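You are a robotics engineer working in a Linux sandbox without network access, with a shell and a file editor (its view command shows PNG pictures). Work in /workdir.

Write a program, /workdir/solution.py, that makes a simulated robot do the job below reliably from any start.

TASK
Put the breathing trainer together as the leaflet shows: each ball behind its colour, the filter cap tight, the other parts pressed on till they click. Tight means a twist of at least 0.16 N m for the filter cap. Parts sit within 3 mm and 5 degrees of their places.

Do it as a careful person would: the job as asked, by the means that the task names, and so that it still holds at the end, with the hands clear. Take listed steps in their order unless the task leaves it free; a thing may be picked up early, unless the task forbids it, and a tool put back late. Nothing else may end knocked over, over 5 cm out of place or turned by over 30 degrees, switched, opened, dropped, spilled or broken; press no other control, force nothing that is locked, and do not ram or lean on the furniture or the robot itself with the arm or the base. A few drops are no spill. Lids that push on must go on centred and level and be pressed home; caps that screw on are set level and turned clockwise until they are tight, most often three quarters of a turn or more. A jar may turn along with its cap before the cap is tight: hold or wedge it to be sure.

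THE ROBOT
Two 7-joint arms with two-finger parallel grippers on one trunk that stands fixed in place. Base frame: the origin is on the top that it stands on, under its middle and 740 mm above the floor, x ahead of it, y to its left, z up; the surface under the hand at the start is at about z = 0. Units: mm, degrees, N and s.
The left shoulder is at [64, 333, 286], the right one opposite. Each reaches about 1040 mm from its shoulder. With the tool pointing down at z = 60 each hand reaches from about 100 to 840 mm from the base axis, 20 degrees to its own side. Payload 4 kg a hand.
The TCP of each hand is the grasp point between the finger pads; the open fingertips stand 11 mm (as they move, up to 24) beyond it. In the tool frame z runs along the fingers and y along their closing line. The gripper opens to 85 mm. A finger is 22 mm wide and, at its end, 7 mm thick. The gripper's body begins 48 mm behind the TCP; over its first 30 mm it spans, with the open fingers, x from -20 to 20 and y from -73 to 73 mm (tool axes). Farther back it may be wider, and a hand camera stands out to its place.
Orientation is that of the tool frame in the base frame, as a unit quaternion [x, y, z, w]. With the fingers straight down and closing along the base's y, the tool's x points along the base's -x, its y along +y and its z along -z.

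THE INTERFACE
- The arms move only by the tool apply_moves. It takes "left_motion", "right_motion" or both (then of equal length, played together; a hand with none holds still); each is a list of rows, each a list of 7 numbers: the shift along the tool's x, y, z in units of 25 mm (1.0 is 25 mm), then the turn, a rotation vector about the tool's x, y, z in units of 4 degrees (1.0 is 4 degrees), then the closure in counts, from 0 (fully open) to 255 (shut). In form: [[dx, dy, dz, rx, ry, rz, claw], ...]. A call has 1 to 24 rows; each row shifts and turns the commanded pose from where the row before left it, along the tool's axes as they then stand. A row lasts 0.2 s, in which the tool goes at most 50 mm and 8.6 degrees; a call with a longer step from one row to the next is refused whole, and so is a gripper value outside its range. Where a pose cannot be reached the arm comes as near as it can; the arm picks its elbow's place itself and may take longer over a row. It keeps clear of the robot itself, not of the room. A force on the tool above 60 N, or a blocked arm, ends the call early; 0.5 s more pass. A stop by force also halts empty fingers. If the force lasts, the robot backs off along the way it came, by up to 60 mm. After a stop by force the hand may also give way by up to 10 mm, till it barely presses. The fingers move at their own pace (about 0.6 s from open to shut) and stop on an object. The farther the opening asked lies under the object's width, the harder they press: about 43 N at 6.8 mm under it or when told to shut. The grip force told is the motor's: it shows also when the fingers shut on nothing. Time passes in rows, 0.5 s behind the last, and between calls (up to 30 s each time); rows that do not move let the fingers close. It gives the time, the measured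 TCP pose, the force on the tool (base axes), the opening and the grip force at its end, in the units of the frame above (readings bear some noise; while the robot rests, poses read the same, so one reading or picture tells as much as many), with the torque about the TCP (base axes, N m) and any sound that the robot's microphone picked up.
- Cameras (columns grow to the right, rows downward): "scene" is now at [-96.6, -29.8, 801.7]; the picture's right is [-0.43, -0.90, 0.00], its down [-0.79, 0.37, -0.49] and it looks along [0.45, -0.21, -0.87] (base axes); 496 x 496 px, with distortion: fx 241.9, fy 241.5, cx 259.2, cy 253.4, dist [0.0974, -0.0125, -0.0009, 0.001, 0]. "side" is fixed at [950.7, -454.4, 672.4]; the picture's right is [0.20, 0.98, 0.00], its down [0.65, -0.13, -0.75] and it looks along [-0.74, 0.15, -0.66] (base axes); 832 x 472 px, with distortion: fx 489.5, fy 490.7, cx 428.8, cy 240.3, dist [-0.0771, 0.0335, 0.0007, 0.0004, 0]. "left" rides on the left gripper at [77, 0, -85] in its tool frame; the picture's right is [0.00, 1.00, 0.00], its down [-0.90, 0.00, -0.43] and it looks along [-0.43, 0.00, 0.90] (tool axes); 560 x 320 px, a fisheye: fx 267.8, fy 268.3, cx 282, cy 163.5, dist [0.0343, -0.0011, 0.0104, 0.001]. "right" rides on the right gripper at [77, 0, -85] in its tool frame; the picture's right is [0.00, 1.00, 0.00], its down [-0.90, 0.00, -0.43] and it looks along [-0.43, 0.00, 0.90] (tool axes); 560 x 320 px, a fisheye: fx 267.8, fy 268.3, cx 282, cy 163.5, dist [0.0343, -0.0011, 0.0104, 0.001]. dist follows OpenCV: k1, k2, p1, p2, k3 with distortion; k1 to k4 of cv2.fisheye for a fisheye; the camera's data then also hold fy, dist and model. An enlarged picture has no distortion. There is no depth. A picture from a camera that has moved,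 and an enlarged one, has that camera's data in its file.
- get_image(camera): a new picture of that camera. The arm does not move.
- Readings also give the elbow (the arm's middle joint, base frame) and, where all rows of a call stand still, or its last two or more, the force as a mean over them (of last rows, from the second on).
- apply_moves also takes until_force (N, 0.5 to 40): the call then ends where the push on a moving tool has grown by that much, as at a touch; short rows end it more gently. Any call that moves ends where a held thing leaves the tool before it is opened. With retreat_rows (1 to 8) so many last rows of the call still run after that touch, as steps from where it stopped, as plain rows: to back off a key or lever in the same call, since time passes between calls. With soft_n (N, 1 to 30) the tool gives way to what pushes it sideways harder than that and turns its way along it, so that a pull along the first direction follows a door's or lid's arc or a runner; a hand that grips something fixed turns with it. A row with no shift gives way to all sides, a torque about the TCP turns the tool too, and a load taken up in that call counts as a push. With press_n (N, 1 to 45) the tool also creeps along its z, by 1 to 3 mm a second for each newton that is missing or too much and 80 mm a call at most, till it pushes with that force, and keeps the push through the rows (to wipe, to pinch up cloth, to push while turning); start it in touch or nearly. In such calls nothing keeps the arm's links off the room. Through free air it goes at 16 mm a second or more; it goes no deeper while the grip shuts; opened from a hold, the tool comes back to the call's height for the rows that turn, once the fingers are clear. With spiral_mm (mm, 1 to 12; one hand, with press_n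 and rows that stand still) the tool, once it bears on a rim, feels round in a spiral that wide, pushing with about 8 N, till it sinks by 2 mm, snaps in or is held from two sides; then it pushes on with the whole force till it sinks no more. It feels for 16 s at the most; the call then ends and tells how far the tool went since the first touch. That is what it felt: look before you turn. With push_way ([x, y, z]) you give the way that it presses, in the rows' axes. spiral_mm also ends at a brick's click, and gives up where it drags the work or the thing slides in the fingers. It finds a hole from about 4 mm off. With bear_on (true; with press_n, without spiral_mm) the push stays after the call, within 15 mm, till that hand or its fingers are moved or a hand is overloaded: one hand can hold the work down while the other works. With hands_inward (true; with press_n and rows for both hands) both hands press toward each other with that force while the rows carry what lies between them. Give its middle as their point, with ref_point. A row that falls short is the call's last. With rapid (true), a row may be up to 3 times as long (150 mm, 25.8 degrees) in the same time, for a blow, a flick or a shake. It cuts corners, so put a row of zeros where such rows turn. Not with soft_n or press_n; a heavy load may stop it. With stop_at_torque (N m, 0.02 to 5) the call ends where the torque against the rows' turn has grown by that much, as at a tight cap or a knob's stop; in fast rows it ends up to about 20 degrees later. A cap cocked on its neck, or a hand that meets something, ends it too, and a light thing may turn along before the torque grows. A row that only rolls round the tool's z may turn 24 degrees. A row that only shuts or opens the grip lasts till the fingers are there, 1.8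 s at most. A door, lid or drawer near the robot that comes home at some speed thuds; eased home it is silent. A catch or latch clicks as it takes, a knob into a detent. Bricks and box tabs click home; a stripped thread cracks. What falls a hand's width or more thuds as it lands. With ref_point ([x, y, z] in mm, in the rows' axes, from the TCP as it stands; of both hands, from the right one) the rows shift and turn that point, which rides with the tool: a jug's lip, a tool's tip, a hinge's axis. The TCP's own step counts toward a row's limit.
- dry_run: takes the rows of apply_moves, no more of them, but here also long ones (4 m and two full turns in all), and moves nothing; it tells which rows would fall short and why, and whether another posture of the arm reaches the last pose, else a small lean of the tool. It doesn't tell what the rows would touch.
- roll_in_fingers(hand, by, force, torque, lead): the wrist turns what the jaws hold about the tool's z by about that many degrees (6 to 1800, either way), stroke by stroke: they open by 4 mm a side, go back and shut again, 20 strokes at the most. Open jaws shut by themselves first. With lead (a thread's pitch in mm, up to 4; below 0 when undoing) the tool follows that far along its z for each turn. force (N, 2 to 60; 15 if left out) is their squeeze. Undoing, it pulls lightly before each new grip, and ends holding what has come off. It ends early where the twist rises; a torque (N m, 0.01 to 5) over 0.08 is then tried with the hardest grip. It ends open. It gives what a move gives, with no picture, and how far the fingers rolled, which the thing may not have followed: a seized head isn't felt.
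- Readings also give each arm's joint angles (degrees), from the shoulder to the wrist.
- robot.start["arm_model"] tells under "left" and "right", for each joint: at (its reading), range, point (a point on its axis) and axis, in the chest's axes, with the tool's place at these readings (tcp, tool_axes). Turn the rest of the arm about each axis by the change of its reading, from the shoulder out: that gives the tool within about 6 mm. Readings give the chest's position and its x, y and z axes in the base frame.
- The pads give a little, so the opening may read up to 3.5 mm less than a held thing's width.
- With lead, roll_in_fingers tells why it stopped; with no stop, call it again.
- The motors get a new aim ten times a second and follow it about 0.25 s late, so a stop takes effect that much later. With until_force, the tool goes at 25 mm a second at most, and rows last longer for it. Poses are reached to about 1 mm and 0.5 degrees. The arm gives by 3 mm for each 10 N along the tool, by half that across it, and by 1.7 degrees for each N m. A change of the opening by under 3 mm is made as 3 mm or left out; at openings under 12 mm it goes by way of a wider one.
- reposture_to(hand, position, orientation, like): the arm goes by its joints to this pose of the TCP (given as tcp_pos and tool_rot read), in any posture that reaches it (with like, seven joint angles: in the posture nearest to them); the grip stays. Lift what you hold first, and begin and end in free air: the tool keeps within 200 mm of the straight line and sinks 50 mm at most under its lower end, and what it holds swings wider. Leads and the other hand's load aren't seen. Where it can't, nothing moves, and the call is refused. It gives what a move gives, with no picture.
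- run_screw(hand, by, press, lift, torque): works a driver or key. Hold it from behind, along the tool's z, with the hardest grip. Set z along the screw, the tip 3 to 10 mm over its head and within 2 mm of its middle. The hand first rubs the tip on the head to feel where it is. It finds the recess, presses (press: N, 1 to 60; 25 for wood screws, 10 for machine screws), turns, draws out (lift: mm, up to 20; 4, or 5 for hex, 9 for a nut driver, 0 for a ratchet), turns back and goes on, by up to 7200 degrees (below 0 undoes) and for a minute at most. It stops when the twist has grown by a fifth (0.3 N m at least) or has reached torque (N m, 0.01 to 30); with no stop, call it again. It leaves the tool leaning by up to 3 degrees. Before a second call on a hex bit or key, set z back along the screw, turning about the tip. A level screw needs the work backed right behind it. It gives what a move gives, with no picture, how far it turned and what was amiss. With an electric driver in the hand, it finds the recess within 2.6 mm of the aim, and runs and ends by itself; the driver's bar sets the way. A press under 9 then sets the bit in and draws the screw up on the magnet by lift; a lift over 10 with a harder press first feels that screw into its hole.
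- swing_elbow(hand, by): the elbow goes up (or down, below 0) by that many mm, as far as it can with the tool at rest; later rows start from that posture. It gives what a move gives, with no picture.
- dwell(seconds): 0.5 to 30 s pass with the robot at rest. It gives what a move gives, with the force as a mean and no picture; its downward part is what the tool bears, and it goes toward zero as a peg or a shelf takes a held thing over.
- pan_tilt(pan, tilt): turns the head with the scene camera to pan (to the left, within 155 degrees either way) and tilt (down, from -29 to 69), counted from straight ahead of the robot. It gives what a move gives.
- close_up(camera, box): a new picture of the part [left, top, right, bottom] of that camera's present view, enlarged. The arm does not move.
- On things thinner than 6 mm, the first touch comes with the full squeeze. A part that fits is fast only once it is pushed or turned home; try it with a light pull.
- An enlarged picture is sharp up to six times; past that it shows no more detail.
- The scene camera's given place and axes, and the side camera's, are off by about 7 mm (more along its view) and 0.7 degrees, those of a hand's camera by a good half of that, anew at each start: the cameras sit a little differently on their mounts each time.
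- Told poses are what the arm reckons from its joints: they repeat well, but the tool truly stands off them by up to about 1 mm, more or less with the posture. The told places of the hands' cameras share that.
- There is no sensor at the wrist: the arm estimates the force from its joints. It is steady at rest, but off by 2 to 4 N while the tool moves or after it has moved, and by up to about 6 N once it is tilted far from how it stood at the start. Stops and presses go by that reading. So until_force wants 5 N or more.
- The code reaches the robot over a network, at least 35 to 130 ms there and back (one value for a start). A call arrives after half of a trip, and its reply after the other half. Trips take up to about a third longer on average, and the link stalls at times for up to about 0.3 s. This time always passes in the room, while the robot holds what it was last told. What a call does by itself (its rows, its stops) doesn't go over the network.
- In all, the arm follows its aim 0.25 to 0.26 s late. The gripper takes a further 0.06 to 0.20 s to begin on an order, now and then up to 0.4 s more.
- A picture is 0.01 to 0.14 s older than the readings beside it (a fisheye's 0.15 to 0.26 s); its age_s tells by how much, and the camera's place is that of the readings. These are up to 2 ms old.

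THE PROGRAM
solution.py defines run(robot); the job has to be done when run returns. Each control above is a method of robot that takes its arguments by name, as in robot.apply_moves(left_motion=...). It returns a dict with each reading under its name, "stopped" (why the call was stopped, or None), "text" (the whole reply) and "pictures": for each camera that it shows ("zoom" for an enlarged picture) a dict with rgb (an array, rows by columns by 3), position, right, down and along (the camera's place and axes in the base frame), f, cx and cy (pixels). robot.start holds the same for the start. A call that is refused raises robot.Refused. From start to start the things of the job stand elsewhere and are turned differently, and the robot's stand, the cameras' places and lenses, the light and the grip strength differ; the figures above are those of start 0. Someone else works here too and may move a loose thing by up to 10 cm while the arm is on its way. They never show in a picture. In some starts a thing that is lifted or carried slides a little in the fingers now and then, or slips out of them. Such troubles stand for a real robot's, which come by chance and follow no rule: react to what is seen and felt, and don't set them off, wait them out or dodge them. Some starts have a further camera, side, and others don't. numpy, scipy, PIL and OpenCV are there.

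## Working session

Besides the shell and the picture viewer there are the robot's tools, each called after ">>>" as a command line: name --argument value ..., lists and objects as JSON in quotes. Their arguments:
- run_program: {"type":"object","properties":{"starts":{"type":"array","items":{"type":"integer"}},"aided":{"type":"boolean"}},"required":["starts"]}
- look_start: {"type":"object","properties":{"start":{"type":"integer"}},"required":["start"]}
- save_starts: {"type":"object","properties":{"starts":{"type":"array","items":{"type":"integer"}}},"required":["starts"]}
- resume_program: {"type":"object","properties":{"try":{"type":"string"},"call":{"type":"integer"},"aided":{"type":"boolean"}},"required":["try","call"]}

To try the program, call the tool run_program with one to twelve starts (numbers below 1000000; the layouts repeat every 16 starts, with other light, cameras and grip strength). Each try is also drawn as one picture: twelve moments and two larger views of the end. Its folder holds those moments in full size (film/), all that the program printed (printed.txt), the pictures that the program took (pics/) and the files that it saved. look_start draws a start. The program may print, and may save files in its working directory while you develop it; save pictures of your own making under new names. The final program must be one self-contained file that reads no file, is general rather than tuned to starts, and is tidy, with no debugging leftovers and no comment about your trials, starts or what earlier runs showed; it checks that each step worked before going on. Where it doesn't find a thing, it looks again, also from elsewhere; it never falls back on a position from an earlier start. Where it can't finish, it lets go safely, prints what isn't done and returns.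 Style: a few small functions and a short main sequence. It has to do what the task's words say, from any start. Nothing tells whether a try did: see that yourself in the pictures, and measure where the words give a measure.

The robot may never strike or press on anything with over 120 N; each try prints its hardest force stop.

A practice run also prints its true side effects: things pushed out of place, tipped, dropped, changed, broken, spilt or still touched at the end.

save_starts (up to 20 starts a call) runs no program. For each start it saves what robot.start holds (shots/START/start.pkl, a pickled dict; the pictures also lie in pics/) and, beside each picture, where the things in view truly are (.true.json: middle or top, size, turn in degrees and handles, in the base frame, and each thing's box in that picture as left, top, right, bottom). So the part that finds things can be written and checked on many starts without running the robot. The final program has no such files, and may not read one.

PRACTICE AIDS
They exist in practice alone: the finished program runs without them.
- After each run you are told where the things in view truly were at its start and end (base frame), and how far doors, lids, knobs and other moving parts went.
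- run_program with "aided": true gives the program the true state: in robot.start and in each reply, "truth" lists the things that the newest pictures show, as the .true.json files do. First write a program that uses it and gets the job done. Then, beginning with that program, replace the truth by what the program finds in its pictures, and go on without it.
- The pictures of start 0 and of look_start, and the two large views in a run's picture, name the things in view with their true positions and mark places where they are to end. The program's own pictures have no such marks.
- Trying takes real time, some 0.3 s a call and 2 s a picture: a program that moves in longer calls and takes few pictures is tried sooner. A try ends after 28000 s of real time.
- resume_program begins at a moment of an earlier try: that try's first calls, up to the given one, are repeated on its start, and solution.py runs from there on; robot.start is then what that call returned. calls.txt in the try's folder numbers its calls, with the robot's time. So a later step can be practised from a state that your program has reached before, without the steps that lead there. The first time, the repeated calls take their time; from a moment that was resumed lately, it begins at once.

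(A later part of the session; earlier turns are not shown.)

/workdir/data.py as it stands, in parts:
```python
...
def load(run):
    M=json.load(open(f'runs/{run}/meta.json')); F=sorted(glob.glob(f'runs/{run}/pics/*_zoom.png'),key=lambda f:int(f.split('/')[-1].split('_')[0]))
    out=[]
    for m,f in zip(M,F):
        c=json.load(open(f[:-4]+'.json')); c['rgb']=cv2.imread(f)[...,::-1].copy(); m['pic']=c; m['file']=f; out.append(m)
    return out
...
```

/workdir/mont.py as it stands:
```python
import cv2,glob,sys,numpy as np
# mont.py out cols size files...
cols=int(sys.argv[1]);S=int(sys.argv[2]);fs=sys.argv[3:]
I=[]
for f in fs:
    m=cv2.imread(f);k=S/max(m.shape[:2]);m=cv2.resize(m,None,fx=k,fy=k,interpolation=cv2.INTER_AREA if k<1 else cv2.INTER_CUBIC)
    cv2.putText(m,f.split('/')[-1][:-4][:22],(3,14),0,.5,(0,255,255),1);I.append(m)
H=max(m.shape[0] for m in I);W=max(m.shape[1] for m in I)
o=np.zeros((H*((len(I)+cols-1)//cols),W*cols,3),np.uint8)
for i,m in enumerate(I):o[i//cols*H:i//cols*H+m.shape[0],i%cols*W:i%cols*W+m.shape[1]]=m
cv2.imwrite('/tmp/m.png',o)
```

>>> run_program --starts '[16,18,20,21,22,23,24,25]' --aided true

```text
start 16: the program ran to its end; ended at 582 s after 286 calls; force stops 0; side effects: none; picture: runs/014_start16/film.png
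truly, at the start (base frame, mm): trainer base middle [254.0, -342.0, 17.0], turned -25.0 degrees; red ball middle [111.0, -237.0, 22.0], turned 55.0 degrees; yellow ball middle [30.0, -180.0, 22.0], turned 55.0 degrees; green ball middle [71.0, -208.0, 22.0], turned 55.0 degrees; air filter middle [329.0, -470.0, 12.0], turned 31.0 degrees; clear tube middle [317.0, -157.0, 53.0], turned -48.0 degrees; clear tube middle [126.0, -142.0, 53.0], turned -16.0 degrees; clear tube middle [13.0, -101.0, 53.0], turned -80.0 degrees; air pipe middle [472.0, -464.0, 53.0], turned -66.0 degrees; top bridge middle [555.0, -392.0, 11.0], turned -32.0 degrees; filter cap middle [413.0, -536.0, 22.0], turned 61.0 degrees; ribbed connector middle [580.0, -536.0, 25.0], turned -67.0 degrees; mouthpiece middle [381.0, -412.0, 17.0], turned -43.0 degrees; dust cap middle [419.0, -652.0, 8.0], turned -79.0 degrees; leaflet middle [561.0, -161.0, 133.0], turned -47.0 degrees; ball rest middle [71.0, -208.0, 6.0], turned -35.0 degrees
truly, at the end (base frame, mm): trainer base middle [255.0, -345.0, 17.0], turned -22.0 degrees; red ball middle [209.0, -300.0, 43.0], turned 3.0 degrees; yellow ball middle [30.0, -180.0, 22.0], turned 55.0 degrees; green ball middle [71.0, -208.0, 22.0], turned 55.0 degrees; air filter middle [298.0, -392.0, 35.0], turned 47.0 degrees; clear tube middle [210.0, -299.0, 73.0], turned -42.0 degrees; clear tube middle [288.0, -330.0, 73.0], turned -108.0 degrees; clear tube middle [249.0, -315.0, 73.0], turned -171.0 degrees; air pipe middle [472.0, -464.0, 53.0], turned -66.0 degrees; top bridge middle [555.0, -392.0, 11.0], turned -32.0 degrees; filter cap middle [298.0, -392.0, 42.0], turned 123.0 degrees; ribbed connector middle [580.0, -536.0, 25.0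], turned -67.0 degrees; mouthpiece middle [381.0, -412.0, 17.0], turned -43.0 degrees; dust cap middle [419.0, -652.0, 8.0], turned -79.0 degrees
Stopped: I cannot find the red ball. Not done: red ball, yellow ball, green ball, pipe, bridge, connector, mouthpiece, dust cap
clicks 3

start 18: the program ran to its end; ended at 546 s after 317 calls; force stops 0; side effects: none; picture: runs/014_start18/film.png
truly, at the start (base frame, mm): trainer base middle [306.0, -320.0, 17.0], turned -39.0 degrees; red ball middle [171.0, -233.0, 22.0], turned 32.0 degrees; yellow ball middle [118.0, -148.0, 22.0], turned 32.0 degrees; green ball middle [145.0, -191.0, 22.0], turned 32.0 degrees; air filter middle [376.0, -437.0, 12.0], turned 75.0 degrees; clear tube middle [250.0, -143.0, 53.0], turned -41.0 degrees; clear tube middle [175.0, -91.0, 53.0], turned -50.0 degrees; clear tube middle [90.0, -43.0, 53.0], turned -49.0 degrees; air pipe middle [419.0, -396.0, 53.0], turned -71.0 degrees; top bridge middle [574.0, -479.0, 11.0], turned -40.0 degrees; filter cap middle [464.0, -506.0, 22.0], turned 12.0 degrees; ribbed connector middle [557.0, -556.0, 25.0], turned -30.0 degrees; mouthpiece middle [336.0, -553.0, 17.0], turned -49.0 degrees; dust cap middle [446.0, -614.0, 8.0], turned -42.0 degrees; leaflet middle [518.0, -114.0, 133.0], turned -31.0 degrees; ball rest middle [145.0, -191.0, 6.0], turned -58.0 degrees
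truly, at the end (base frame, mm): trainer base middle [292.0, -317.0, 17.0], turned -39.0 degrees; red ball middle [262.0, -261.0, 43.0], turned 3.0 degrees; yellow ball middle [296.0, -287.0, 43.0], turned -37.0 degrees; green ball middle [328.0, -314.0, 43.0], turned -58.0 degrees; air filter middle [320.0, -376.0, 36.0], turned 155.0 degrees; clear tube middle [264.0, -261.0, 73.0], turned -108.0 degrees; clear tube middle [296.0, -287.0, 73.0], turned -107.0 degrees; clear tube middle [329.0, -314.0, 73.0], turned -48.0 degrees; air pipe middle [356.0, -337.0, 73.0], turned -101.0 degrees; top bridge middle [309.0, -297.0, 128.0], turned -39.0 degrees; filter cap middle [320.0, -375.0, 42.0], turned 32.0 degrees; ribbed connector middle [320.0, -375.0, 77.0], turned -9.0 degrees; mouthpiece middle [320.0, -375.0, 109.0], turned 42.0 degrees; dust cap middle [320.0, -375.0, 123.0], turned 9.0 degrees; ball rest middle [144.0, -190.0, 6.0], turned -58.0 degrees; leaflet middle [518.0, -114.0, 133.0], turned -31.0 degrees
clicks 8

start 20: the program ran to its end; ended at 674 s after 409 calls; force stops 0; side effects: none; picture: runs/014_start20/film.png
truly, at the start (base frame, mm): trainer base middle [230.0, 302.0, 17.0], turned -158.0 degrees; red ball middle [349.0, 496.0, 22.0], turned -65.0 degrees; yellow ball middle [440.0, 538.0, 22.0], turned -65.0 degrees; green ball middle [394.0, 517.0, 22.0], turned -65.0 degrees; air filter middle [125.0, 165.0, 12.0], turned -52.0 degrees; clear tube middle [362.0, 372.0, 53.0], turned -139.0 degrees; clear tube middle [312.0, 428.0, 53.0], turned -125.0 degrees; clear tube middle [550.0, 545.0, 53.0], turned -131.0 degrees; air pipe middle [169.0, 118.0, 53.0], turned -150.0 degrees; top bridge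 middle [234.0, 81.0, 11.0], turned -125.0 degrees; filter cap middle [46.0, 178.0, 22.0], turned -59.0 degrees; ribbed connector middle [95.0, 128.0, 25.0], turned -105.0 degrees; mouthpiece middle [92.0, 245.0, 17.0], turned -108.0 degrees; dust cap middle [-41.0, 221.0, 8.0], turned -171.0 degrees; leaflet middle [472.0, 63.0, 133.0], turned -128.0 degrees; ball rest middle [394.0, 517.0, 6.0], turned -155.0 degrees
truly, at the end (base frame, mm): trainer base middle [231.0, 314.0, 17.0], turned -146.0 degrees; red ball middle [349.0, 496.0, 22.0], turned -65.0 degrees; yellow ball middle [440.0, 538.0, 22.0], turned -65.0 degrees; green ball middle [394.0, 517.0, 22.0], turned -65.0 degrees; air filter middle [168.0, 304.0, 35.0], turned 85.0 degrees; clear tube middle [362.0, 372.0, 53.0], turned -139.0 degrees; clear tube middle [293.0, 325.0, 73.0], turned -107.0 degrees; clear tube middle [259.0, 302.0, 73.0], turned 174.0 degrees; air pipe middle [169.0, 118.0, 53.0], turned -150.0 degrees; top bridge middle [234.0, 81.0, 11.0], turned -125.0 degrees; filter cap middle [168.0, 304.0, 42.0], turned -16.0 degrees; ribbed connector middle [95.0, 128.0, 25.0], turned -105.0 degrees; mouthpiece middle [92.0, 245.0, 17.0], turned -108.0 degrees; dust cap middle [-41.0, 221.0, 8.0], turned -171.0 degrees; ball rest middle [394.0, 517.0, 6.0], turned -155.0 degrees; leaflet middle [472.0, 63.0, 133.0], turned -128.0 degrees
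Stopped: I cannot get hold of the tube. Not done: tube, red ball, yellow ball, green ball, pipe, bridge, connector, mouthpiece, dust cap
clicks 2

start 21: the program ran to its end; ended at 425 s after 259 calls; force stops 0; side effects: none; picture: runs/014_start21/film.png
truly, at the start (base frame, mm): trainer base middle [268.0, -362.0, 17.0], turned -36.0 degrees; red ball middle [178.0, -211.0, 22.0], turned 51.0 degrees; yellow ball middle [100.0, -148.0, 22.0], turned 51.0 degrees; green ball middle [139.0, -179.0, 22.0], turned 51.0 degrees; air filter middle [362.0, -462.0, 12.0], turned 63.0 degrees; clear tube middle [275.0, -181.0, 53.0], turned -65.0 degrees; clear tube middle [215.0, -83.0, 53.0], turned -56.0 degrees; clear tube middle [62.0, -77.0, 53.0], turned -16.0 degrees; air pipe middle [462.0, -459.0, 53.0], turned -68.0 degrees; top bridge middle [617.0, -426.0, 11.0], turned -32.0 degrees; filter cap middle [449.0, -530.0, 22.0], turned 32.0 degrees; ribbed connector middle [307.0, -584.0, 25.0], turned -23.0 degrees; mouthpiece middle [342.0, -534.0, 17.0], turned -45.0 degrees; dust cap middle [393.0, -638.0, 8.0], turned -70.0 degrees; leaflet middle [441.0, -68.0, 133.0], turned -35.0 degrees
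truly, at the end (base frame, mm): trainer base middle [266.0, -366.0, 17.0], turned -31.0 degrees; red ball middle [178.0, -211.0, 22.0], turned 51.0 degrees; yellow ball middle [100.0, -148.0, 22.0], turned 51.0 degrees; green ball middle [139.0, -179.0, 22.0], turned 51.0 degrees; air filter middle [302.0, -419.0, 37.0], turned 83.0 degrees; clear tube middle [275.0, -181.0, 53.0], turned -65.0 degrees; clear tube middle [215.0, -83.0, 53.0], turned -56.0 degrees; clear tube middle [62.0, -77.0, 53.0], turned -16.0 degrees; air pipe middle [462.0, -459.0, 53.0], turned -68.0 degrees; top bridge middle [617.0, -426.0, 11.0], turned -32.0 degrees; filter cap middle [301.0, -419.0, 42.0], turned 58.0 degrees; ribbed connector middle [307.0, -584.0, 25.0], turned -23.0 degrees; mouthpiece middle [342.0, -534.0, 17.0], turned -45.0 degrees; dust cap middle [393.0, -638.0, 8.0], turned -70.0 degrees; leaflet middle [441.0, -68.0, 133.0], turned -35.0 degrees; ball rest middle [139.0, -179.0, 6.0], turned -39.0 degrees
Stopped: I cannot get hold of the tube. Not done: tube, tube, tube, red ball, yellow ball, green ball, pipe, bridge, connector, mouthpiece, dust cap
clicks 0

start 22: the program ran to its end; ended at 238 s after 114 calls; force stops 0; side effects: none; picture: runs/014_start22/film.png
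truly, at the start (base frame, mm): trainer base middle [260.0, -265.0, 17.0], turned -84.0 degrees; red ball middle [2.0, -225.0, 22.0], turned 8.0 degrees; yellow ball middle [-12.0, -126.0, 22.0], turned 8.0 degrees; green ball middle [-5.0, -175.0, 22.0], turned 8.0 degrees; air filter middle [412.0, -352.0, 12.0], turned 49.0 degrees; clear tube middle [157.0, -175.0, 53.0], turned -30.0 degrees; clear tube middle [87.0, -119.0, 53.0], turned -22.0 degrees; clear tube middle [228.0, -49.0, 53.0], turned -52.0 degrees; air pipe middle [431.0, -415.0, 53.0], turned -31.0 degrees; top bridge middle [567.0, -427.0, 11.0], turned -49.0 degrees; filter cap middle [380.0, -510.0, 22.0], turned 71.0 degrees; ribbed connector middle [543.0, -496.0, 25.0], turned -80.0 degrees; mouthpiece middle [285.0, -468.0, 17.0], turned -17.0 degrees; dust cap middle [437.0, -600.0, 8.0], turned -73.0 degrees; leaflet middle [505.0, -148.0, 133.0], turned -48.0 degrees
truly, at the end (base frame, mm): trainer base middle [260.0, -265.0, 17.0], turned -84.0 degrees; red ball middle [2.0, -225.0, 22.0], turned 8.0 degrees; yellow ball middle [-12.0, -126.0, 22.0], turned 8.0 degrees; green ball middle [-5.0, -175.0, 22.0], turned 8.0 degrees; air filter middle [412.0, -352.0, 12.0], turned 49.0 degrees; clear tube middle [157.0, -175.0, 53.0], turned -30.0 degrees; clear tube middle [87.0, -119.0, 53.0], turned -22.0 degrees; clear tube middle [228.0, -49.0, 53.0], turned -52.0 degrees; air pipe middle [431.0, -415.0, 53.0], turned -31.0 degrees; top bridge middle [567.0, -427.0, 11.0], turned -49.0 degrees; filter cap middle [380.0, -510.0, 22.0], turned 71.0 degrees; ribbed connector middle [543.0, -496.0, 25.0], turned -80.0 degrees; mouthpiece middle [285.0, -468.0, 17.0], turned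 -17.0 degrees; dust cap middle [437.0, -600.0, 8.0], turned -73.0 degrees; leaflet middle [505.0, -148.0, 133.0], turned -48.0 degrees
Stopped: I cannot get hold of the filter. Not done: filter, filter cap, tube, tube, tube, red ball, yellow ball, green ball, pipe, bridge, connector, mouthpiece, dust cap
clicks 0

start 23: the simulator could not run this start; take another

start 24: the program ran to its end; ended at 594 s after 280 calls; force stops 0; side effects: none; picture: runs/014_start24/film.png
truly, at the start (base frame, mm): trainer base middle [287.0, -320.0, 17.0], turned -10.0 degrees; red ball middle [40.0, -212.0, 22.0], turned 36.0 degrees; yellow ball middle [-19.0, -131.0, 22.0], turned 36.0 degrees; green ball middle [11.0, -172.0, 22.0], turned 36.0 degrees; air filter middle [377.0, -416.0, 12.0], turned 70.0 degrees; clear tube middle [111.0, -158.0, 53.0], turned -70.0 degrees; clear tube middle [229.0, -135.0, 53.0], turned -70.0 degrees; clear tube middle [71.0, -52.0, 53.0], turned -57.0 degrees; air pipe middle [386.0, -233.0, 53.0], turned -62.0 degrees; top bridge middle [527.0, -458.0, 11.0], turned -71.0 degrees; filter cap middle [400.0, -490.0, 22.0], turned 60.0 degrees; ribbed connector middle [434.0, -571.0, 25.0], turned -26.0 degrees; mouthpiece middle [239.0, -498.0, 17.0], turned -33.0 degrees; dust cap middle [357.0, -567.0, 8.0], turned -61.0 degrees; leaflet middle [539.0, -158.0, 133.0], turned -53.0 degrees
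truly, at the end (base frame, mm): trainer base middle [284.0, -327.0, 17.0], turned -2.0 degrees; red ball middle [227.0, -298.0, 43.0], turned -42.0 degrees; yellow ball middle [-19.0, -131.0, 22.0], turned 36.0 degrees; green ball middle [11.0, -172.0, 22.0], turned 36.0 degrees; air filter middle [342.0, -356.0, 35.0], turned 109.0 degrees; clear tube middle [269.0, -301.0, 73.0], turned -136.0 degrees; clear tube middle [227.0, -299.0, 73.0], turned -108.0 degrees; clear tube middle [311.0, -302.0, 73.0], turned 15.0 degrees; air pipe middle [386.0, -233.0, 53.0], turned -62.0 degrees; top bridge middle [527.0, -458.0, 11.0], turned -71.0 degrees; filter cap middle [341.0, -356.0, 42.0], turned 90.0 degrees; ribbed connector middle [434.0, -571.0, 25.0], turned -26.0 degrees; mouthpiece middle [239.0, -498.0, 17.0], turned -33.0 degrees; dust cap middle [357.0, -567.0, 8.0], turned -61.0 degrees
Stopped: I cannot find the red ball. Not done: red ball, yellow ball, green ball, pipe, bridge, connector, mouthpiece, dust cap
clicks 3

start 25: the program ran to its end; ended at 520 s after 257 calls; force stops 0; side effects: none; picture: runs/014_start25/film.png
truly, at the start (base frame, mm): trainer base middle [286.0, -295.0, 17.0], turned -18.0 degrees; red ball middle [144.0, -186.0, 22.0], turned 38.0 degrees; yellow ball middle [82.0, -108.0, 22.0], turned 38.0 degrees; green ball middle [113.0, -147.0, 22.0], turned 38.0 degrees; air filter middle [320.0, -446.0, 12.0], turned 39.0 degrees; clear tube middle [223.0, -158.0, 53.0], turned -47.0 degrees; clear tube middle [166.0, -99.0, 53.0], turned -21.0 degrees; clear tube middle [15.0, -88.0, 53.0], turned -37.0 degrees; air pipe middle [412.0, -373.0, 53.0], turned -77.0 degrees; top bridge middle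 [561.0, -431.0, 11.0], turned -18.0 degrees; filter cap middle [261.0, -485.0, 22.0], turned 14.0 degrees; ribbed connector middle [457.0, -580.0, 25.0], turned -61.0 degrees; mouthpiece middle [409.0, -459.0, 17.0], turned -60.0 degrees; dust cap middle [341.0, -547.0, 8.0], turned -75.0 degrees; leaflet middle [369.0, -46.0, 133.0], turned -37.0 degrees
truly, at the end (base frame, mm): trainer base middle [283.0, -302.0, 17.0], turned -11.0 degrees; red ball middle [232.0, -265.0, 43.0], turned -1.0 degrees; yellow ball middle [82.0, -108.0, 22.0], turned 39.0 degrees; green ball middle [114.0, -147.0, 22.0], turned 39.0 degrees; air filter middle [336.0, -340.0, 35.0], turned 69.0 degrees; clear tube middle [231.0, -266.0, 73.0], turned -49.0 degrees; clear tube middle [272.0, -274.0, 73.0], turned -119.0 degrees; clear tube middle [314.0, -281.0, 73.0], turned 67.0 degrees; air pipe middle [412.0, -373.0, 53.0], turned -77.0 degrees; top bridge middle [561.0, -431.0, 11.0], turned -18.0 degrees; filter cap middle [335.0, -339.0, 42.0], turned 60.0 degrees; ribbed connector middle [457.0, -580.0, 25.0], turned -61.0 degrees; mouthpiece middle [409.0, -459.0, 17.0], turned -60.0 degrees; dust cap middle [341.0, -547.0, 8.0], turned -75.0 degrees
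Stopped: I cannot find the red ball. Not done: red ball, yellow ball, green ball, pipe, bridge, connector, mouthpiece, dust cap
clicks 3
```

```bash
cd /workdir; ls runs | tail -9; cat > lg.sh <<'E'
# lg.sh run [grep-pattern] : condensed log
grep -v '^      #.*Tz [-0-9.]* *\(until_force=15\|press_n=[0-9]*\)\? *$' runs/$1/log.txt | cut -c1-${W:-170}
E
for s in 16 24 25; do echo "--- $s"; sh lg.sh 014_start$s | sed -n '/== red ball/,$p' | head -14; done; echo "--- 22"; sh lg.sh 014_start22 | head -70
```

```text
012_start6
013_start17
014_start16
014_start18
014_start20
014_start21
014_start22
014_start24
014_start25
--- 16
== red ball #200 cpu 65
  plan red ball H60 L30 -> H9 L30 cost 4.2
    #203 cand red ball 0.93 [ 111.7 -237.5    9.4] 0 err[ 0.7 -0.5 -0.2] tilt0
  plan red ball H60 L30 -> H9 L30 cost 4.4
    #206 cand red ball 0.93 [ 111.4 -237.5    9.4] 0 err[ 0.4 -0.5 -0.2] tilt0
    #210 conf red ball 0.84 n31 [ 111.9 -238.6    9.4] 0.0 err[ 0.9 -1.6 -0.2] tilt0
    inhand red ball q0.90 fwd 0.2 side 0.7 z -0.1 pitch 0.3 err[-0.8 -0.8 -0.4] tilt0
    #214 conf base 0.78 n180 [ 255.6 -344.    -0.3] -20.8 err[ 0.6  1.  -0.3] tilt0
  aim [ 219.2 -297.1  153.2]
      #216 t446.8 [ 218.9 -296.7  152.8] w 38.4 0.1 F [ 0.8 -0.6  0.4] Tz -0.05 heard: thud
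  ball inside False
  TRAVEL MISS [ 72.1  90.8 376. ] [ 69.5  88.4 376.2] H150 L9
END clicks 3 cpu 67.070463819
--- 24
== red ball #189 cpu 62
  plan red ball H90 L25 -> H10 L25 cost 6.2
    #193 cand red ball 0.95 [  40.2 -213.2    9.4] 0 err[ 0.2 -1.2 -0.2] tilt0
  plan red ball H90 L25 -> H10 L25 cost 6.6
    #196 cand red ball 0.95 [  40.1 -212.9    9.4] 0 err[ 0.1 -0.9 -0.2] tilt0
    #200 conf red ball 0.85 n31 [  41.  -214.2    9.4] 0.0 err[ 1.  -2.2 -0.2] tilt0
    inhand red ball q0.92 fwd -0.9 side 1.0 z 0.1 pitch -0.5 err[-1.8 -1.5 -0.2] tilt1
    #205 conf base 0.71 n184 [ 284.2 -325.2   -0.4] -0.3 err[ 0.2  1.8 -0.4] tilt0
  aim [ 233.9 -296.5  153.6]
  ball inside False
END clicks 3 cpu 63.77949077
--- 25
== red ball #174 cpu 56
  plan red ball H60 L20 -> H20 L20 cost 4.2
    #177 cand red ball 0.96 [ 144.2 -186.2    9.4] 0 err[ 0.2 -0.2 -0.2] tilt0
    #181 conf red ball 0.89 n31 [ 144.2 -187.2    9.4] 0.0 err[ 0.2 -1.2 -0.2] tilt0
    inhand red ball q0.94 fwd -0.0 side 0.6 z 0.2 pitch -0.3 err[-0.5 -1.2 -0. ] tilt2
    #185 conf base 0.75 n184 [ 284.  -301.6    0. ] -9.7 err[1.  0.4 0. ] tilt0
  aim [ 237.6 -263.1  153.1]
  ball inside False
  TRAVEL MISS [ 244.5 -606.3  373.3] [ 243.2 -607.3  376.2] H-60 L9
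  TRAVEL MISS [ 314.4 -524.8  377. ] [ 311.  -526.5  376.2] H15 L9
END clicks 3 cpu 57.522437127
--- 22
    #1 cand base 0.87 [ 264.4 -273.7    0. ] -83 err[ 4.4 -8.7 -0. ] tilt0
    #1 cand leaflet 0.56 [ 454.4 -211.9    0. ] -48 err[ -50.6  -63.9 -133. ] tilt0
      #2 t18.8 [538.7 -61.4 372.1] w 85.2 0.0 F [0.2 0.4 0.8] Tz -0.16 left hand out of reach, approached as far as the arm can: row 3 (row 3: joint 6 at its end (1 is at
    #6 cand base 0.93 [ 258.1 -262.5    0. ] -83 err[-1.9  2.5 -0. ] tilt0
    #9 cand base 0.93 [ 258.6 -262.1    0. ] -84 err[-1.4  2.9 -0. ] tilt0
    #12 cand base 0.92 [ 258.1 -267.1    0. ] -83 err[-1.9 -2.1 -0. ] tilt0
    #15 cand base 0.95 [ 263.3 -266.1    0. ] -83 err[ 3.3 -1.1  0. ] tilt0
    #18 cand base 0.93 [ 262.5 -266.6    0. ] -83 err[ 2.5 -1.6  0. ] tilt0
  mount [3.3, -2.2, -3.89, -0.11, 0.06, 0.05] misfit 0.4
    #21 cand red ball 0.88 [   3.  -223.8    9.4] 0 err[ 1.   1.2 -0.2] tilt0
    #21 cand yellow ball 0.84 [ -11.9 -125.2    9.4] 0 err[ 0.1  0.8 -0.2] tilt0
    #21 cand green ball 0.76 [  -4.4 -174.4    9.4] 0 err[ 0.6  0.6 -0.2] tilt0
    #21 cand tube 0.69 [ 157.4 -174.2    0. ] 0 err[ 0.4  0.8 -0.5] tilt0
    #21 cand tube 0.60 [  87.2 -118.4    0. ] 0 err[ 0.2  0.6 -0.5] tilt0
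    #21 cand tube 0.60 [  87.2 -118.4    0. ] 0 err[ 0.2  0.6 -0.5] tilt0
    #24 cand pipe 0.30 [ -28.4 -115.5    0. ] 0 err[-459.4  299.5   -0.5] tilt0
    #24 cand tube 0.86 [228.1 -49.    0. ] 0 err[ 0.1  0.  -0.5] tilt0
    #24 cand tube 0.34 [  74.3 -143.9    0. ] 0 err[-12.7 -24.9  -0.5] tilt0
    #28 cand filter cap 0.78 [ 381.2 -509.5    0. ] 0 err[1.2 0.5 0. ] tilt0
    #28 cand pipe 0.87 [ 431.7 -415.4    0. ] 0 err[ 0.7 -0.4 -0.5] tilt0
    #28 cand filter 0.85 [ 413.  -351.6    0. ] 0 err[ 1.   0.4 -0.1] tilt0
    #28 cand mouthpiece 0.44 [ 460.6 -223.1    0. ] 0 err[175.6 244.9   0.2] tilt0
    #28 cand tube 0.34 [  85.7 -118.7    0. ] 0 err[-1.3  0.3 -0.5] tilt0
    #31 cand dust cap 0.40 [ 437.6 -600.1    0. ] 0 err[ 0.6 -0.1 -0.5] tilt0
    #31 cand mouthpiece 0.91 [ 285.3 -467.6    0. ] 0 err[0.3 0.4 0.2] tilt0
    #31 cand tube 0.32 [ -49.8 -343.6    0. ] 0 err[-136.8 -224.6   -0.5] tilt0
    #35 cand dust cap 0.81 [ 436.5 -600.1    0. ] 0 err[-0.5 -0.1 -0.5] tilt0
    #35 cand connector 0.89 [ 543.2 -495.7    0. ] 0 err[0.2 0.3 0. ] tilt0
    #35 cand tube 0.31 [  35.4 -693.9    0. ] 0 err[-121.6 -518.9   -0.5] tilt0
    #39 cand bridge 0.94 [ 568.2 -426.8    0. ] -50 err[1.2 0.2 0.1] tilt0
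      #41 t123.2 [ 435.8 -142.9  376. ] w 85.2 0.0 F [ 1.7 -6.9  0.9] Tz -0.79 right hand out of reach, approached as far as the arm can: row 3 (row 3: the arm would meet
      #42 t124.0 [ 435.8 -142.9  376.1] w 85.2 0.1 F [ 1.6 -6.8  1. ] Tz -0.75 right hand out of reach, approached as far as the arm can: row 1 (row 1: the arm would meet
  TRAVEL MISS [ 435.8 -142.9  376.1] [ 69.5  88.4 376.2] H150 L9
    #44 cand tube 0.87 [  85.5 -118.7    0. ] 0 err[-1.5  0.3 -0.5] tilt0
== filter #44 cpu 54
  plan filter H50 L15 -> H6 L15 cost 0.0
    #47 cand filter 0.32 [ 412.5 -351.5    0. ] 0 err[ 0.5  0.5 -0.1] tilt0
    #50 cand filter 0.72 [ 412.9 -351.4    0. ] 0 err[ 0.9  0.6 -0.1] tilt0
  plan filter H50 L15 -> H6 L15 cost 0.0
    #53 cand filter 0.32 [ 412.9 -351.6    0. ] 0 err[ 0.9  0.4 -0.1] tilt0
    #56 cand filter 0.75 [ 412.7 -351.8    0. ] 0 err[ 0.7  0.2 -0.1] tilt0
  plan filter H50 L15 -> H6 L15 cost 0.0
    #59 cand filter 0.32 [ 412.6 -351.7    0. ] 0 err[ 0.6  0.3 -0.1] tilt0
    #62 cand filter 0.73 [ 413.  -351.6    0. ] 0 err[ 1.   0.4 -0.1] tilt0
  plan filter H50 L15 -> H6 L15 cost 0.0
    #65 cand filter 0.31 [ 412.7 -351.6    0. ] 0 err[ 0.7  0.4 -0.1] tilt0
    #68 cand filter 0.69 [ 412.9 -351.4    0. ] 0 err[ 0.9  0.6 -0.1] tilt0
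  plan filter H50 L15 -> H6 L15 cost 0.0
    #71 cand filter 0.32 [ 412.8 -351.7    0. ] 0 err[ 0.8  0.3 -0.1] tilt0
    #74 cand filter 0.70 [ 412.7 -351.6    0. ] 0 err[ 0.7  0.4 -0.1] tilt0
  plan filter H50 L15 -> H6 L15 cost 0.0
    #77 cand filter 0.31 [ 412.7 -351.3    0. ] 0 err[ 0.7  0.7 -0.1] tilt0
    #80 cand filter 0.73 [ 412.6 -351.7    0. ] 0 err[ 0.6  0.3 -0.1] tilt0
  plan filter H50 L15 -> H6 L15 cost 0.0
    #83 cand filter 0.31 [ 412.8 -351.2    0. ] 0 err[ 0.8  0.8 -0.1] tilt0
    #86 cand filter 0.71 [ 412.9 -351.7    0. ] 0 err[ 0.9  0.3 -0.1] tilt0
  plan filter H50 L15 -> H6 L15 cost 0.0
    #89 cand filter 0.31 [ 412.7 -351.6    0. ] 0 err[ 0.7  0.4 -0.1] tilt0
    #92 cand filter 0.73 [ 412.9 -351.6    0. ] 0 err[ 0.9  0.4 -0.1] tilt0
  plan filter H50 L15 -> H6 L15 cost 0.0
    #95 cand filter 0.32 [ 412.6 -351.6    0. ] 0 err[ 0.6  0.4 -0.1] tilt0
    #98 cand filter 0.69 [ 412.9 -351.5    0. ] 0 err[ 0.9  0.5 -0.1] tilt0
  plan filter H50 L15 -> H6 L15 cost 0.0
    #101 cand filter 0.32 [ 412.5 -351.7    0. ] 0 err[ 0.5  0.3 -0.1] tilt0
    #104 cand filter 0.71 [ 412.8 -351.7    0. ] 0 err[ 0.8  0.3 -0.1] tilt0
  plan filter H50 L15 -> H6 L15 cost 0.0
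    #107 cand filter 0.32 [ 412.7 -351.4    0. ] 0 err[ 0.7  0.6 -0.1] tilt0
    #110 cand filter 0.75 [ 412.5 -351.6    0. ] 0 err[ 0.5  0.4 -0.1] tilt0
  plan filter H50 L15 -> H6 L15 cost 0.0
    #113 cand filter 0.31 [ 412.8 -351.4    0. ] 0 err[ 0.8  0.6 -0.1] tilt0
```

```bash
cd /workdir && sh lg.sh 014_start20 | sed -n '/== filter cap/,$p' | head -90; echo ----21;  sh lg.sh 014_start21 | sed -n '/== tube/,$p' | head -24
cat > pk.py <<'E'
# pk.py cols size run:n,n ...
import data,sys,os
fs=[]
for a in sys.argv[3:]:
    run,ns=a.split(':'); D=data.load(run)
    for n in ns.split(','):
        fs.append(min((m for m in D if m['n']>=int(n)),key=lambda m:m['n'])['file'])
os.system(f'python mont.py {sys.argv[1]} {sys.argv[2]} '+' '.join(fs))
E
python pk.py 4 400 014_start16:218 014_start24:208 014_start25:188 014_start22:47,50,28 013_start17:248,266
```

```text
== filter cap #100 cpu 45
  plan filter cap H-50 L30 -> H-17 L30 cost 0.7
    #103 cand filter cap 0.94 [ 45.7 177.7   0. ] 0 err[-0.3 -0.3  0. ] tilt0
  plan filter cap H-50 L30 -> H-17 L30 cost 0.8
    #106 cand filter cap 0.94 [ 45.3 178.1   0. ] 0 err[-0.7  0.1  0. ] tilt0
    #110 conf filter cap 0.58 n114 [ 42.9 178.5   0. ] 0.0 err[-3.1  0.5  0. ] tilt0
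    inhand filter cap q0.60 fwd -1.5 side 1.6 z 0.4 pitch -0.6 err[-1.4 -1.9  0.2] tilt0
    #114 conf base 0.95 n153 [230.  303.7  -0.2] -157.2 err[ 1.   0.7 -0.2] tilt0
  aim [174.5 306.   59.9]
  stroke H44 L32 span 112
    #122 conf base 0.90 n231 [229.8 303.5  -0.9] -156.7 err[ 0.8  0.5 -0.9] tilt0
      #126 t215.2 [173.3 308.5  58.9] w 38.5 44.1 F [1.8 1.3 2.4] Tz 0.09 press_n=20 stop_at_torque=0.3 stopped in row 4 (left hand): the torque grew by the amount asked;
      #127 t218.1 [168.2 299.7  57.9] w 38.5 44.6 F [ 4.1  0.9 20.1] Tz 0.26 press_n=20 stop_at_torque=0.3
  TRAVEL MISS [170.1 311.3  92.7] [171.  311.6  98.4] H44 L32
    #132 conf base 0.91 n229 [230.  304.4  -0.8] -156.0 err[ 0.   0.4 -0.8] tilt0
      #136 t234.5 [168.4 299.3  57.5] w 38.7 44.5 F [ 0.8  0.5 19.3] Tz 0.27 press_n=20 stop_at_torque=0.3
  TRAVEL MISS [171.7 311.3  91. ] [171.2 311.6  97.8] H44 L32
    #141 conf base 0.91 n229 [229.8 303.6  -1. ] -156.2 err[-0.2  0.6 -1. ] tilt0
      #145 t250.5 [168.4 299.2  56.7] w 38.7 44.7 F [ 1.2  0.9 18.7] Tz 0.21 press_n=20 stop_at_torque=0.3
  TRAVEL MISS [171.  311.7  90.8] [171.  311.2  97. ] H44 L32
    #150 conf base 0.90 n231 [230.2 303.4  -1.2] -156.0 err[ 0.2  0.4 -1.2] tilt0
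      #154 t267.0 [170.1 299.1  56.2] w 38.5 44.1 F [ 2.   0.3 -0.1] Tz 0.21 press_n=20 stop_at_torque=0.3 stopped in row 13 (left hand): the torque grew by the amount as
      #155 t267.9 [168.7 298.6  55.9] w 38.5 44.2 F [ 5.9 -1.5 21.5] Tz 0.38 press_n=20 stop_at_torque=0.3
  TRAVEL MISS [171.5 310.9  88.7] [171.4 310.6  96.2] H44 L32
    #160 conf base 0.91 n231 [230.1 304.3  -1.1] -154.8 err[ 0.1  0.3 -1.1] tilt0
      #164 t284.9 [168.2 299.   54.7] w 38.5 44.6 F [ 3.4  4.8 19.5] Tz 0.16 press_n=20 stop_at_torque=0.3
  TRAVEL MISS [171.5 309.4  90. ] [171.2 310.2  95.6] H44 L32
    #169 conf base 0.92 n229 [230.5 303.9  -1.1] -154.9 err[ 0.5  0.9 -1.1] tilt0
      #173 t300.9 [172.1 299.7  55.1] w 38.7 50.4 F [ 2.7  1.7 -0.8] Tz 0.22 press_n=20 stop_at_torque=0.3 stopped in row 12 (left hand): the torque grew by the amount as
      #174 t302.3 [169.1 297.6  54.6] w 38.7 50.3 F [ 7.2  3.4 17.7] Tz 0.3 press_n=20 stop_at_torque=0.3
  TRAVEL MISS [171.6 309.8  89.9] [171.6 310.   95.1] H44 L32
    #179 conf base 0.91 n230 [230.2 305.2  -1.2] -153.5 err[ 0.2  0.2 -1.2] tilt0
      #183 t318.1 [168.4 297.6  54. ] w 38.7 44.8 F [ 6.   2.5 16.3] Tz 0.23 press_n=20 stop_at_torque=0.3
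  TRAVEL MISS [170.4 308.8  88.4] [171.3 309.7  94.3] H44 L32
    #188 conf base 0.91 n230 [230. 305.  -1.] -153.4 err[ 0.  1. -1.] tilt0
      #192 t333.5 [173.6 302.5  54.3] w 38.5 44.8 F [2.1 1.1 2.6] Tz 0.08 press_n=20 stop_at_torque=0.3 stopped in row 8 (left hand): the torque grew by the amount asked;
      #193 t335.5 [169.  297.3  54.2] w 38.7 44.7 F [ 7.4  3.9 17. ] Tz 0.23 press_n=20 stop_at_torque=0.3
  TRAVEL MISS [169.5 309.3  87.7] [171.2 309.4  93.9] H44 L32
    #198 conf base 0.91 n228 [230.4 304.7  -1. ] -153.1 err[ 0.4  0.7 -1. ] tilt0
      #202 t352.6 [169.1 295.9  53.3] w 38.7 44.5 F [ 5.8  1.6 21. ] Tz 0.19 press_n=20 stop_at_torque=0.3
  TRAVEL MISS [170.7 308.7  86.3] [171.5 308.7  93.3] H44 L32
    #207 conf base 0.91 n228 [230.4 304.3  -0.9] -153.0 err[-0.6  0.3 -0.9] tilt0
      #211 t366.8 [173.5 307.2  53.2] w 38.7 49.8 F [-0.4 -0.9  0.3] Tz 0.01 press_n=20 stop_at_torque=0.3 stopped in row 3 (left hand): the torque grew by the amount ask
      #212 t368.8 [174.2 300.7  52.8] w 38.7 50.0 F [ 0.6 -0.6  1.5] Tz -0.07 press_n=20 stop_at_torque=0.3 stopped in row 7 (left hand): the torque grew by the amount as
      #213 t369.8 [174.3 300.5  52.6] w 38.7 50.2 F [ 1.  -0.5  0.8] Tz -0.01 press_n=20 stop_at_torque=0.3 stopped in row 2 (left hand): the torque grew by the amount as
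== tube #215 cpu 48
  plan tube H-10 L5 -> H-3 L5 cost 0.0
    #218 cand tube 0.84 [311.7 428.3   0. ] 0 err[-0.3  0.3 -0.5] tilt0
  plan tube H-20 L5 -> H-3 L5 cost 0.0
    #221 cand tube 0.75 [312.  427.6   0. ] 0 err[ 0.  -0.4 -0.5] tilt0
    #225 conf tube 0.68 n86 [311.6 426.5   0. ] 0.0 err[-0.4 -1.5 -0.5] tilt0
    inhand tube q0.72 fwd 0.1 side 1.4 z 0.5 pitch -0.0 err[-0.  -1.1  0.6] tilt1
    #229 conf base 0.63 n192 [229.1 310.6  -1. ] -145.3 err[-0.9 -2.4 -1. ] tilt0
    inhand tube q0.61 fwd 0.1 side -0.2 z -0.7 pitch 0.3 err[ 0.2 -0.3 -0.1] tilt1
    #232 conf base 0.85 n198 [229.8 311.7  -0.8] -144.4 err[-0.2 -1.3 -0.8] tilt0
  aim [293.6 325.4 119.1]
      #237 t400.0 [294.3 325.  119.4] w 30.7 44.4 F [-4.5 -3.6 37.4] Tz 0.14 press_n=35 heard: snap
== tube #239 cpu 49
  plan tube H10 L10 -> H36 L10 cost 0.0
  plan tube H-50 L10 -> H36 L10 cost 0.0
    #245 cand tube 0.76 [549.7 544.    0. ] 0 err[-0.3 -1.  -0.5] tilt0
  plan tube H90 L10 -> H36 L10 cost 0.0
    #248 cand tube 0.62 [549.9 545.3   0. ] 0 err[-0.1  0.3 -0.5] tilt0
    #252 conf tube 0.68 n82 [550.9 544.6   0. ] 0.0 err[ 0.9 -0.4 -0.5] tilt0
    inhand tube q0.47 fwd 5.6 side 1.3 z -1.3 pitch -2.0 err[-2.3 -2.9 -0.8] tilt1
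    #256 conf base 0.87 n209 [229.6 313.7  -0.6] -144.4 err[-1.4 -0.3 -0.6] tilt0
    inhand tube q0.46 fwd -1.5 side 0.1 z 0.7 pitch -1.7 err[-0.9 -2.6 -0.1] tilt1
    #259 conf base 0.86 n210 [229.9 313.6  -0.4] -144.5 err[-1.1 -0.4 -0.4] tilt0
  aim [263.1 307.  120.4]
    inhand tube q0.52 fwd 0.5 side 0.5 z 0.0 pitch -2.4 err[-0.5 -2.7  0.2] tilt1
    #264 conf base 0.84 n209 [230.1 313.6  -0.3] -144.5 err[-0.9 -0.4 -0.3] tilt0
  aim [263.3 307.8 120.5]
      #266 t443.7 [262.1 305.  122.2] w 31.2 43.6 F [ 1.  -1.4  2.4] Tz -0.01 press_n=12 spiral_mm=4 the left tool went since the first touch: [-1.2, -2.9, -8.5] stopped 
      #268 t446.4 [261.  303.8 120.3] w 31.2 43.1 F [-4.2 -6.3 23.9] Tz 0.02 press_n=26 heard: snap
== tube #270 cpu 51
    #273 cand tube 0.82 [361.2 376.2   0. ] 0 err[-0.8  4.2 -0.5] tilt0
  plan tube H10 L15 -> H26 L15 cost 0.0
    #279 cand tube 0.38 [349.1 368.8   0. ] 0 err[-12.9  -3.2  -0.5] tilt0
    #282 cand tube 0.48 [361.7 372.1   0. ] 0 err[-0.3  0.1 -0.5] tilt0
    #285 cand tube 0.83 [360.7 374.5   0. ] 0 err[-1.3  2.5 -0.5] tilt0
  plan tube H10 L15 -> H26 L15 cost 0.0
    #291 cand tube 0.35 [188.5 148.5   0. ] 0 err[ -70.5 -153.5  -20.5] tilt0
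    #294 cand tube 0.44 [361.8 372.6   0. ] 0 err[-0.2  0.6 -0.5] tilt0
    #297 cand tube 0.82 [360.5 374.6   0. ] 0 err[-1.5  2.6 -0.5] tilt0
  plan tube H10 L15 -> H26 L15 cost 0.0
    #303 cand tube 0.35 [186.5 150.3   0. ] 0 err[ -72.5 -151.7  -20.5] tilt0
    #306 cand tube 0.48 [361.6 372.1   0. ] 0 err[-0.4  0.1 -0.5] tilt0
    #309 cand tube 0.83 [360.6 374.9   0. ] 0 err[-1.4  2.9 -0.5] tilt0
  plan tube H10 L15 -> H26 L15 cost 0.0
    #315 cand tube 0.36 [189.8 149.3   0. ] 0 err[ -69.2 -152.7  -20.5] tilt0
----21
== tube #145 cpu 77
  plan tube H30 L10 -> H6 L10 cost 0.0
    #148 cand tube 0.35 [ 275.5 -181.     0. ] 0 err[ 0.5  0.  -0.5] tilt0
  plan tube H90 L10 -> H6 L10 cost 0.0
      #149 t329.9 [ 238.6 -106.7  190.7] w 48.4 0.0 F [0.8 0.7 0.2] Tz 0.39 right hand out of reach, approached as far as the arm can: row 11 (row 11: joint 1 at its end 
  TRAVEL MISS [ 238.6 -106.7  190.7] [215.3 -79.9 169.8] H90 L10
    #151 cand tube 0.79 [214.5 -83.6   0. ] 0 err[-0.5 -0.6 -0.5] tilt0
      #152 t331.8 [ 238.4 -106.1  189.9] w 48.4 0.0 F [0.1 1.  0.8] Tz 0.33 right hand out of reach, approached as far as the arm can: row 1 (row 1: joint 1 at its end (1
      #153 t332.6 [ 237.9 -106.2  189.1] w 48.4 0.0 F [-0.1  2.4  1. ] Tz 0.3 until_force=15 right hand out of reach, approached as far as the arm can: row 1 (row 1: join
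    #155 conf tube 0.74 n90 [214.5 -83.6   0. ] 0.0 err[-0.5 -0.6 -0.5] tilt0
  plan tube H90 L10 -> H6 L10 cost 0.0
      #159 t338.8 [228.  -94.6 228.7] w 48.4 0.0 F [0.2 2.  0.2] Tz 0.35 right hand out of reach, approached as far as the arm can: row 3 (row 3: joint 1 at its end (1 is
  TRAVEL MISS [228.  -94.6 228.7] [214.5 -81.  169.8] H90 L10
    #161 cand tube 0.74 [214.5 -83.2   0. ] 0 err[-0.5 -0.2 -0.5] tilt0
      #162 t340.7 [228.6 -94.  226.9] w 48.4 0.1 F [-0.3  1.8  0.2] Tz 0.35 right hand out of reach, approached as far as the arm can: row 1 (row 1: joint 1 at its end (1
      #163 t341.8 [228.  -94.6 217.8] w 48.4 0.0 F [0.2 2.1 0.2] Tz 0.23 until_force=15 right hand out of reach, approached as far as the arm can: row 1 (row 1: joint 1 a
    #165 conf tube 0.72 n90 [214.7 -83.2   0. ] 0.0 err[-0.3 -0.2 -0.5] tilt0
  plan tube H90 L10 -> H6 L10 cost 0.0
      #169 t347.6 [223.8 -88.3 245.5] w 48.4 0.0 F [0.  1.1 0.5] Tz 0.37 right hand out of reach, approached as far as the arm can: row 3 (row 3: joint 1 at its end (1 is
  TRAVEL MISS [223.8 -88.3 245.5] [214.7 -80.5 169.8] H90 L10
    #171 cand tube 0.78 [214.9 -83.1   0. ] 0 err[-0.1 -0.1 -0.5] tilt0
      #172 t349.5 [224.3 -87.7 243. ] w 48.4 0.0 F [0.4 1.2 1. ] Tz 0.26 right hand out of reach, approached as far as the arm can: row 1 (row 1: joint 1 at its end (1 is
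      #173 t350.3 [225.4 -86.9 240.2] w 48.4 0.0 F [0.5 1.5 1.5] Tz 0.3 until_force=15 right hand out of reach, approached as far as the arm can: row 1 (row 1: joint 1 at
    #175 conf tube 0.76 n89 [215.1 -82.9   0. ] 0.0 err[ 0.1  0.1 -0.5] tilt0
```

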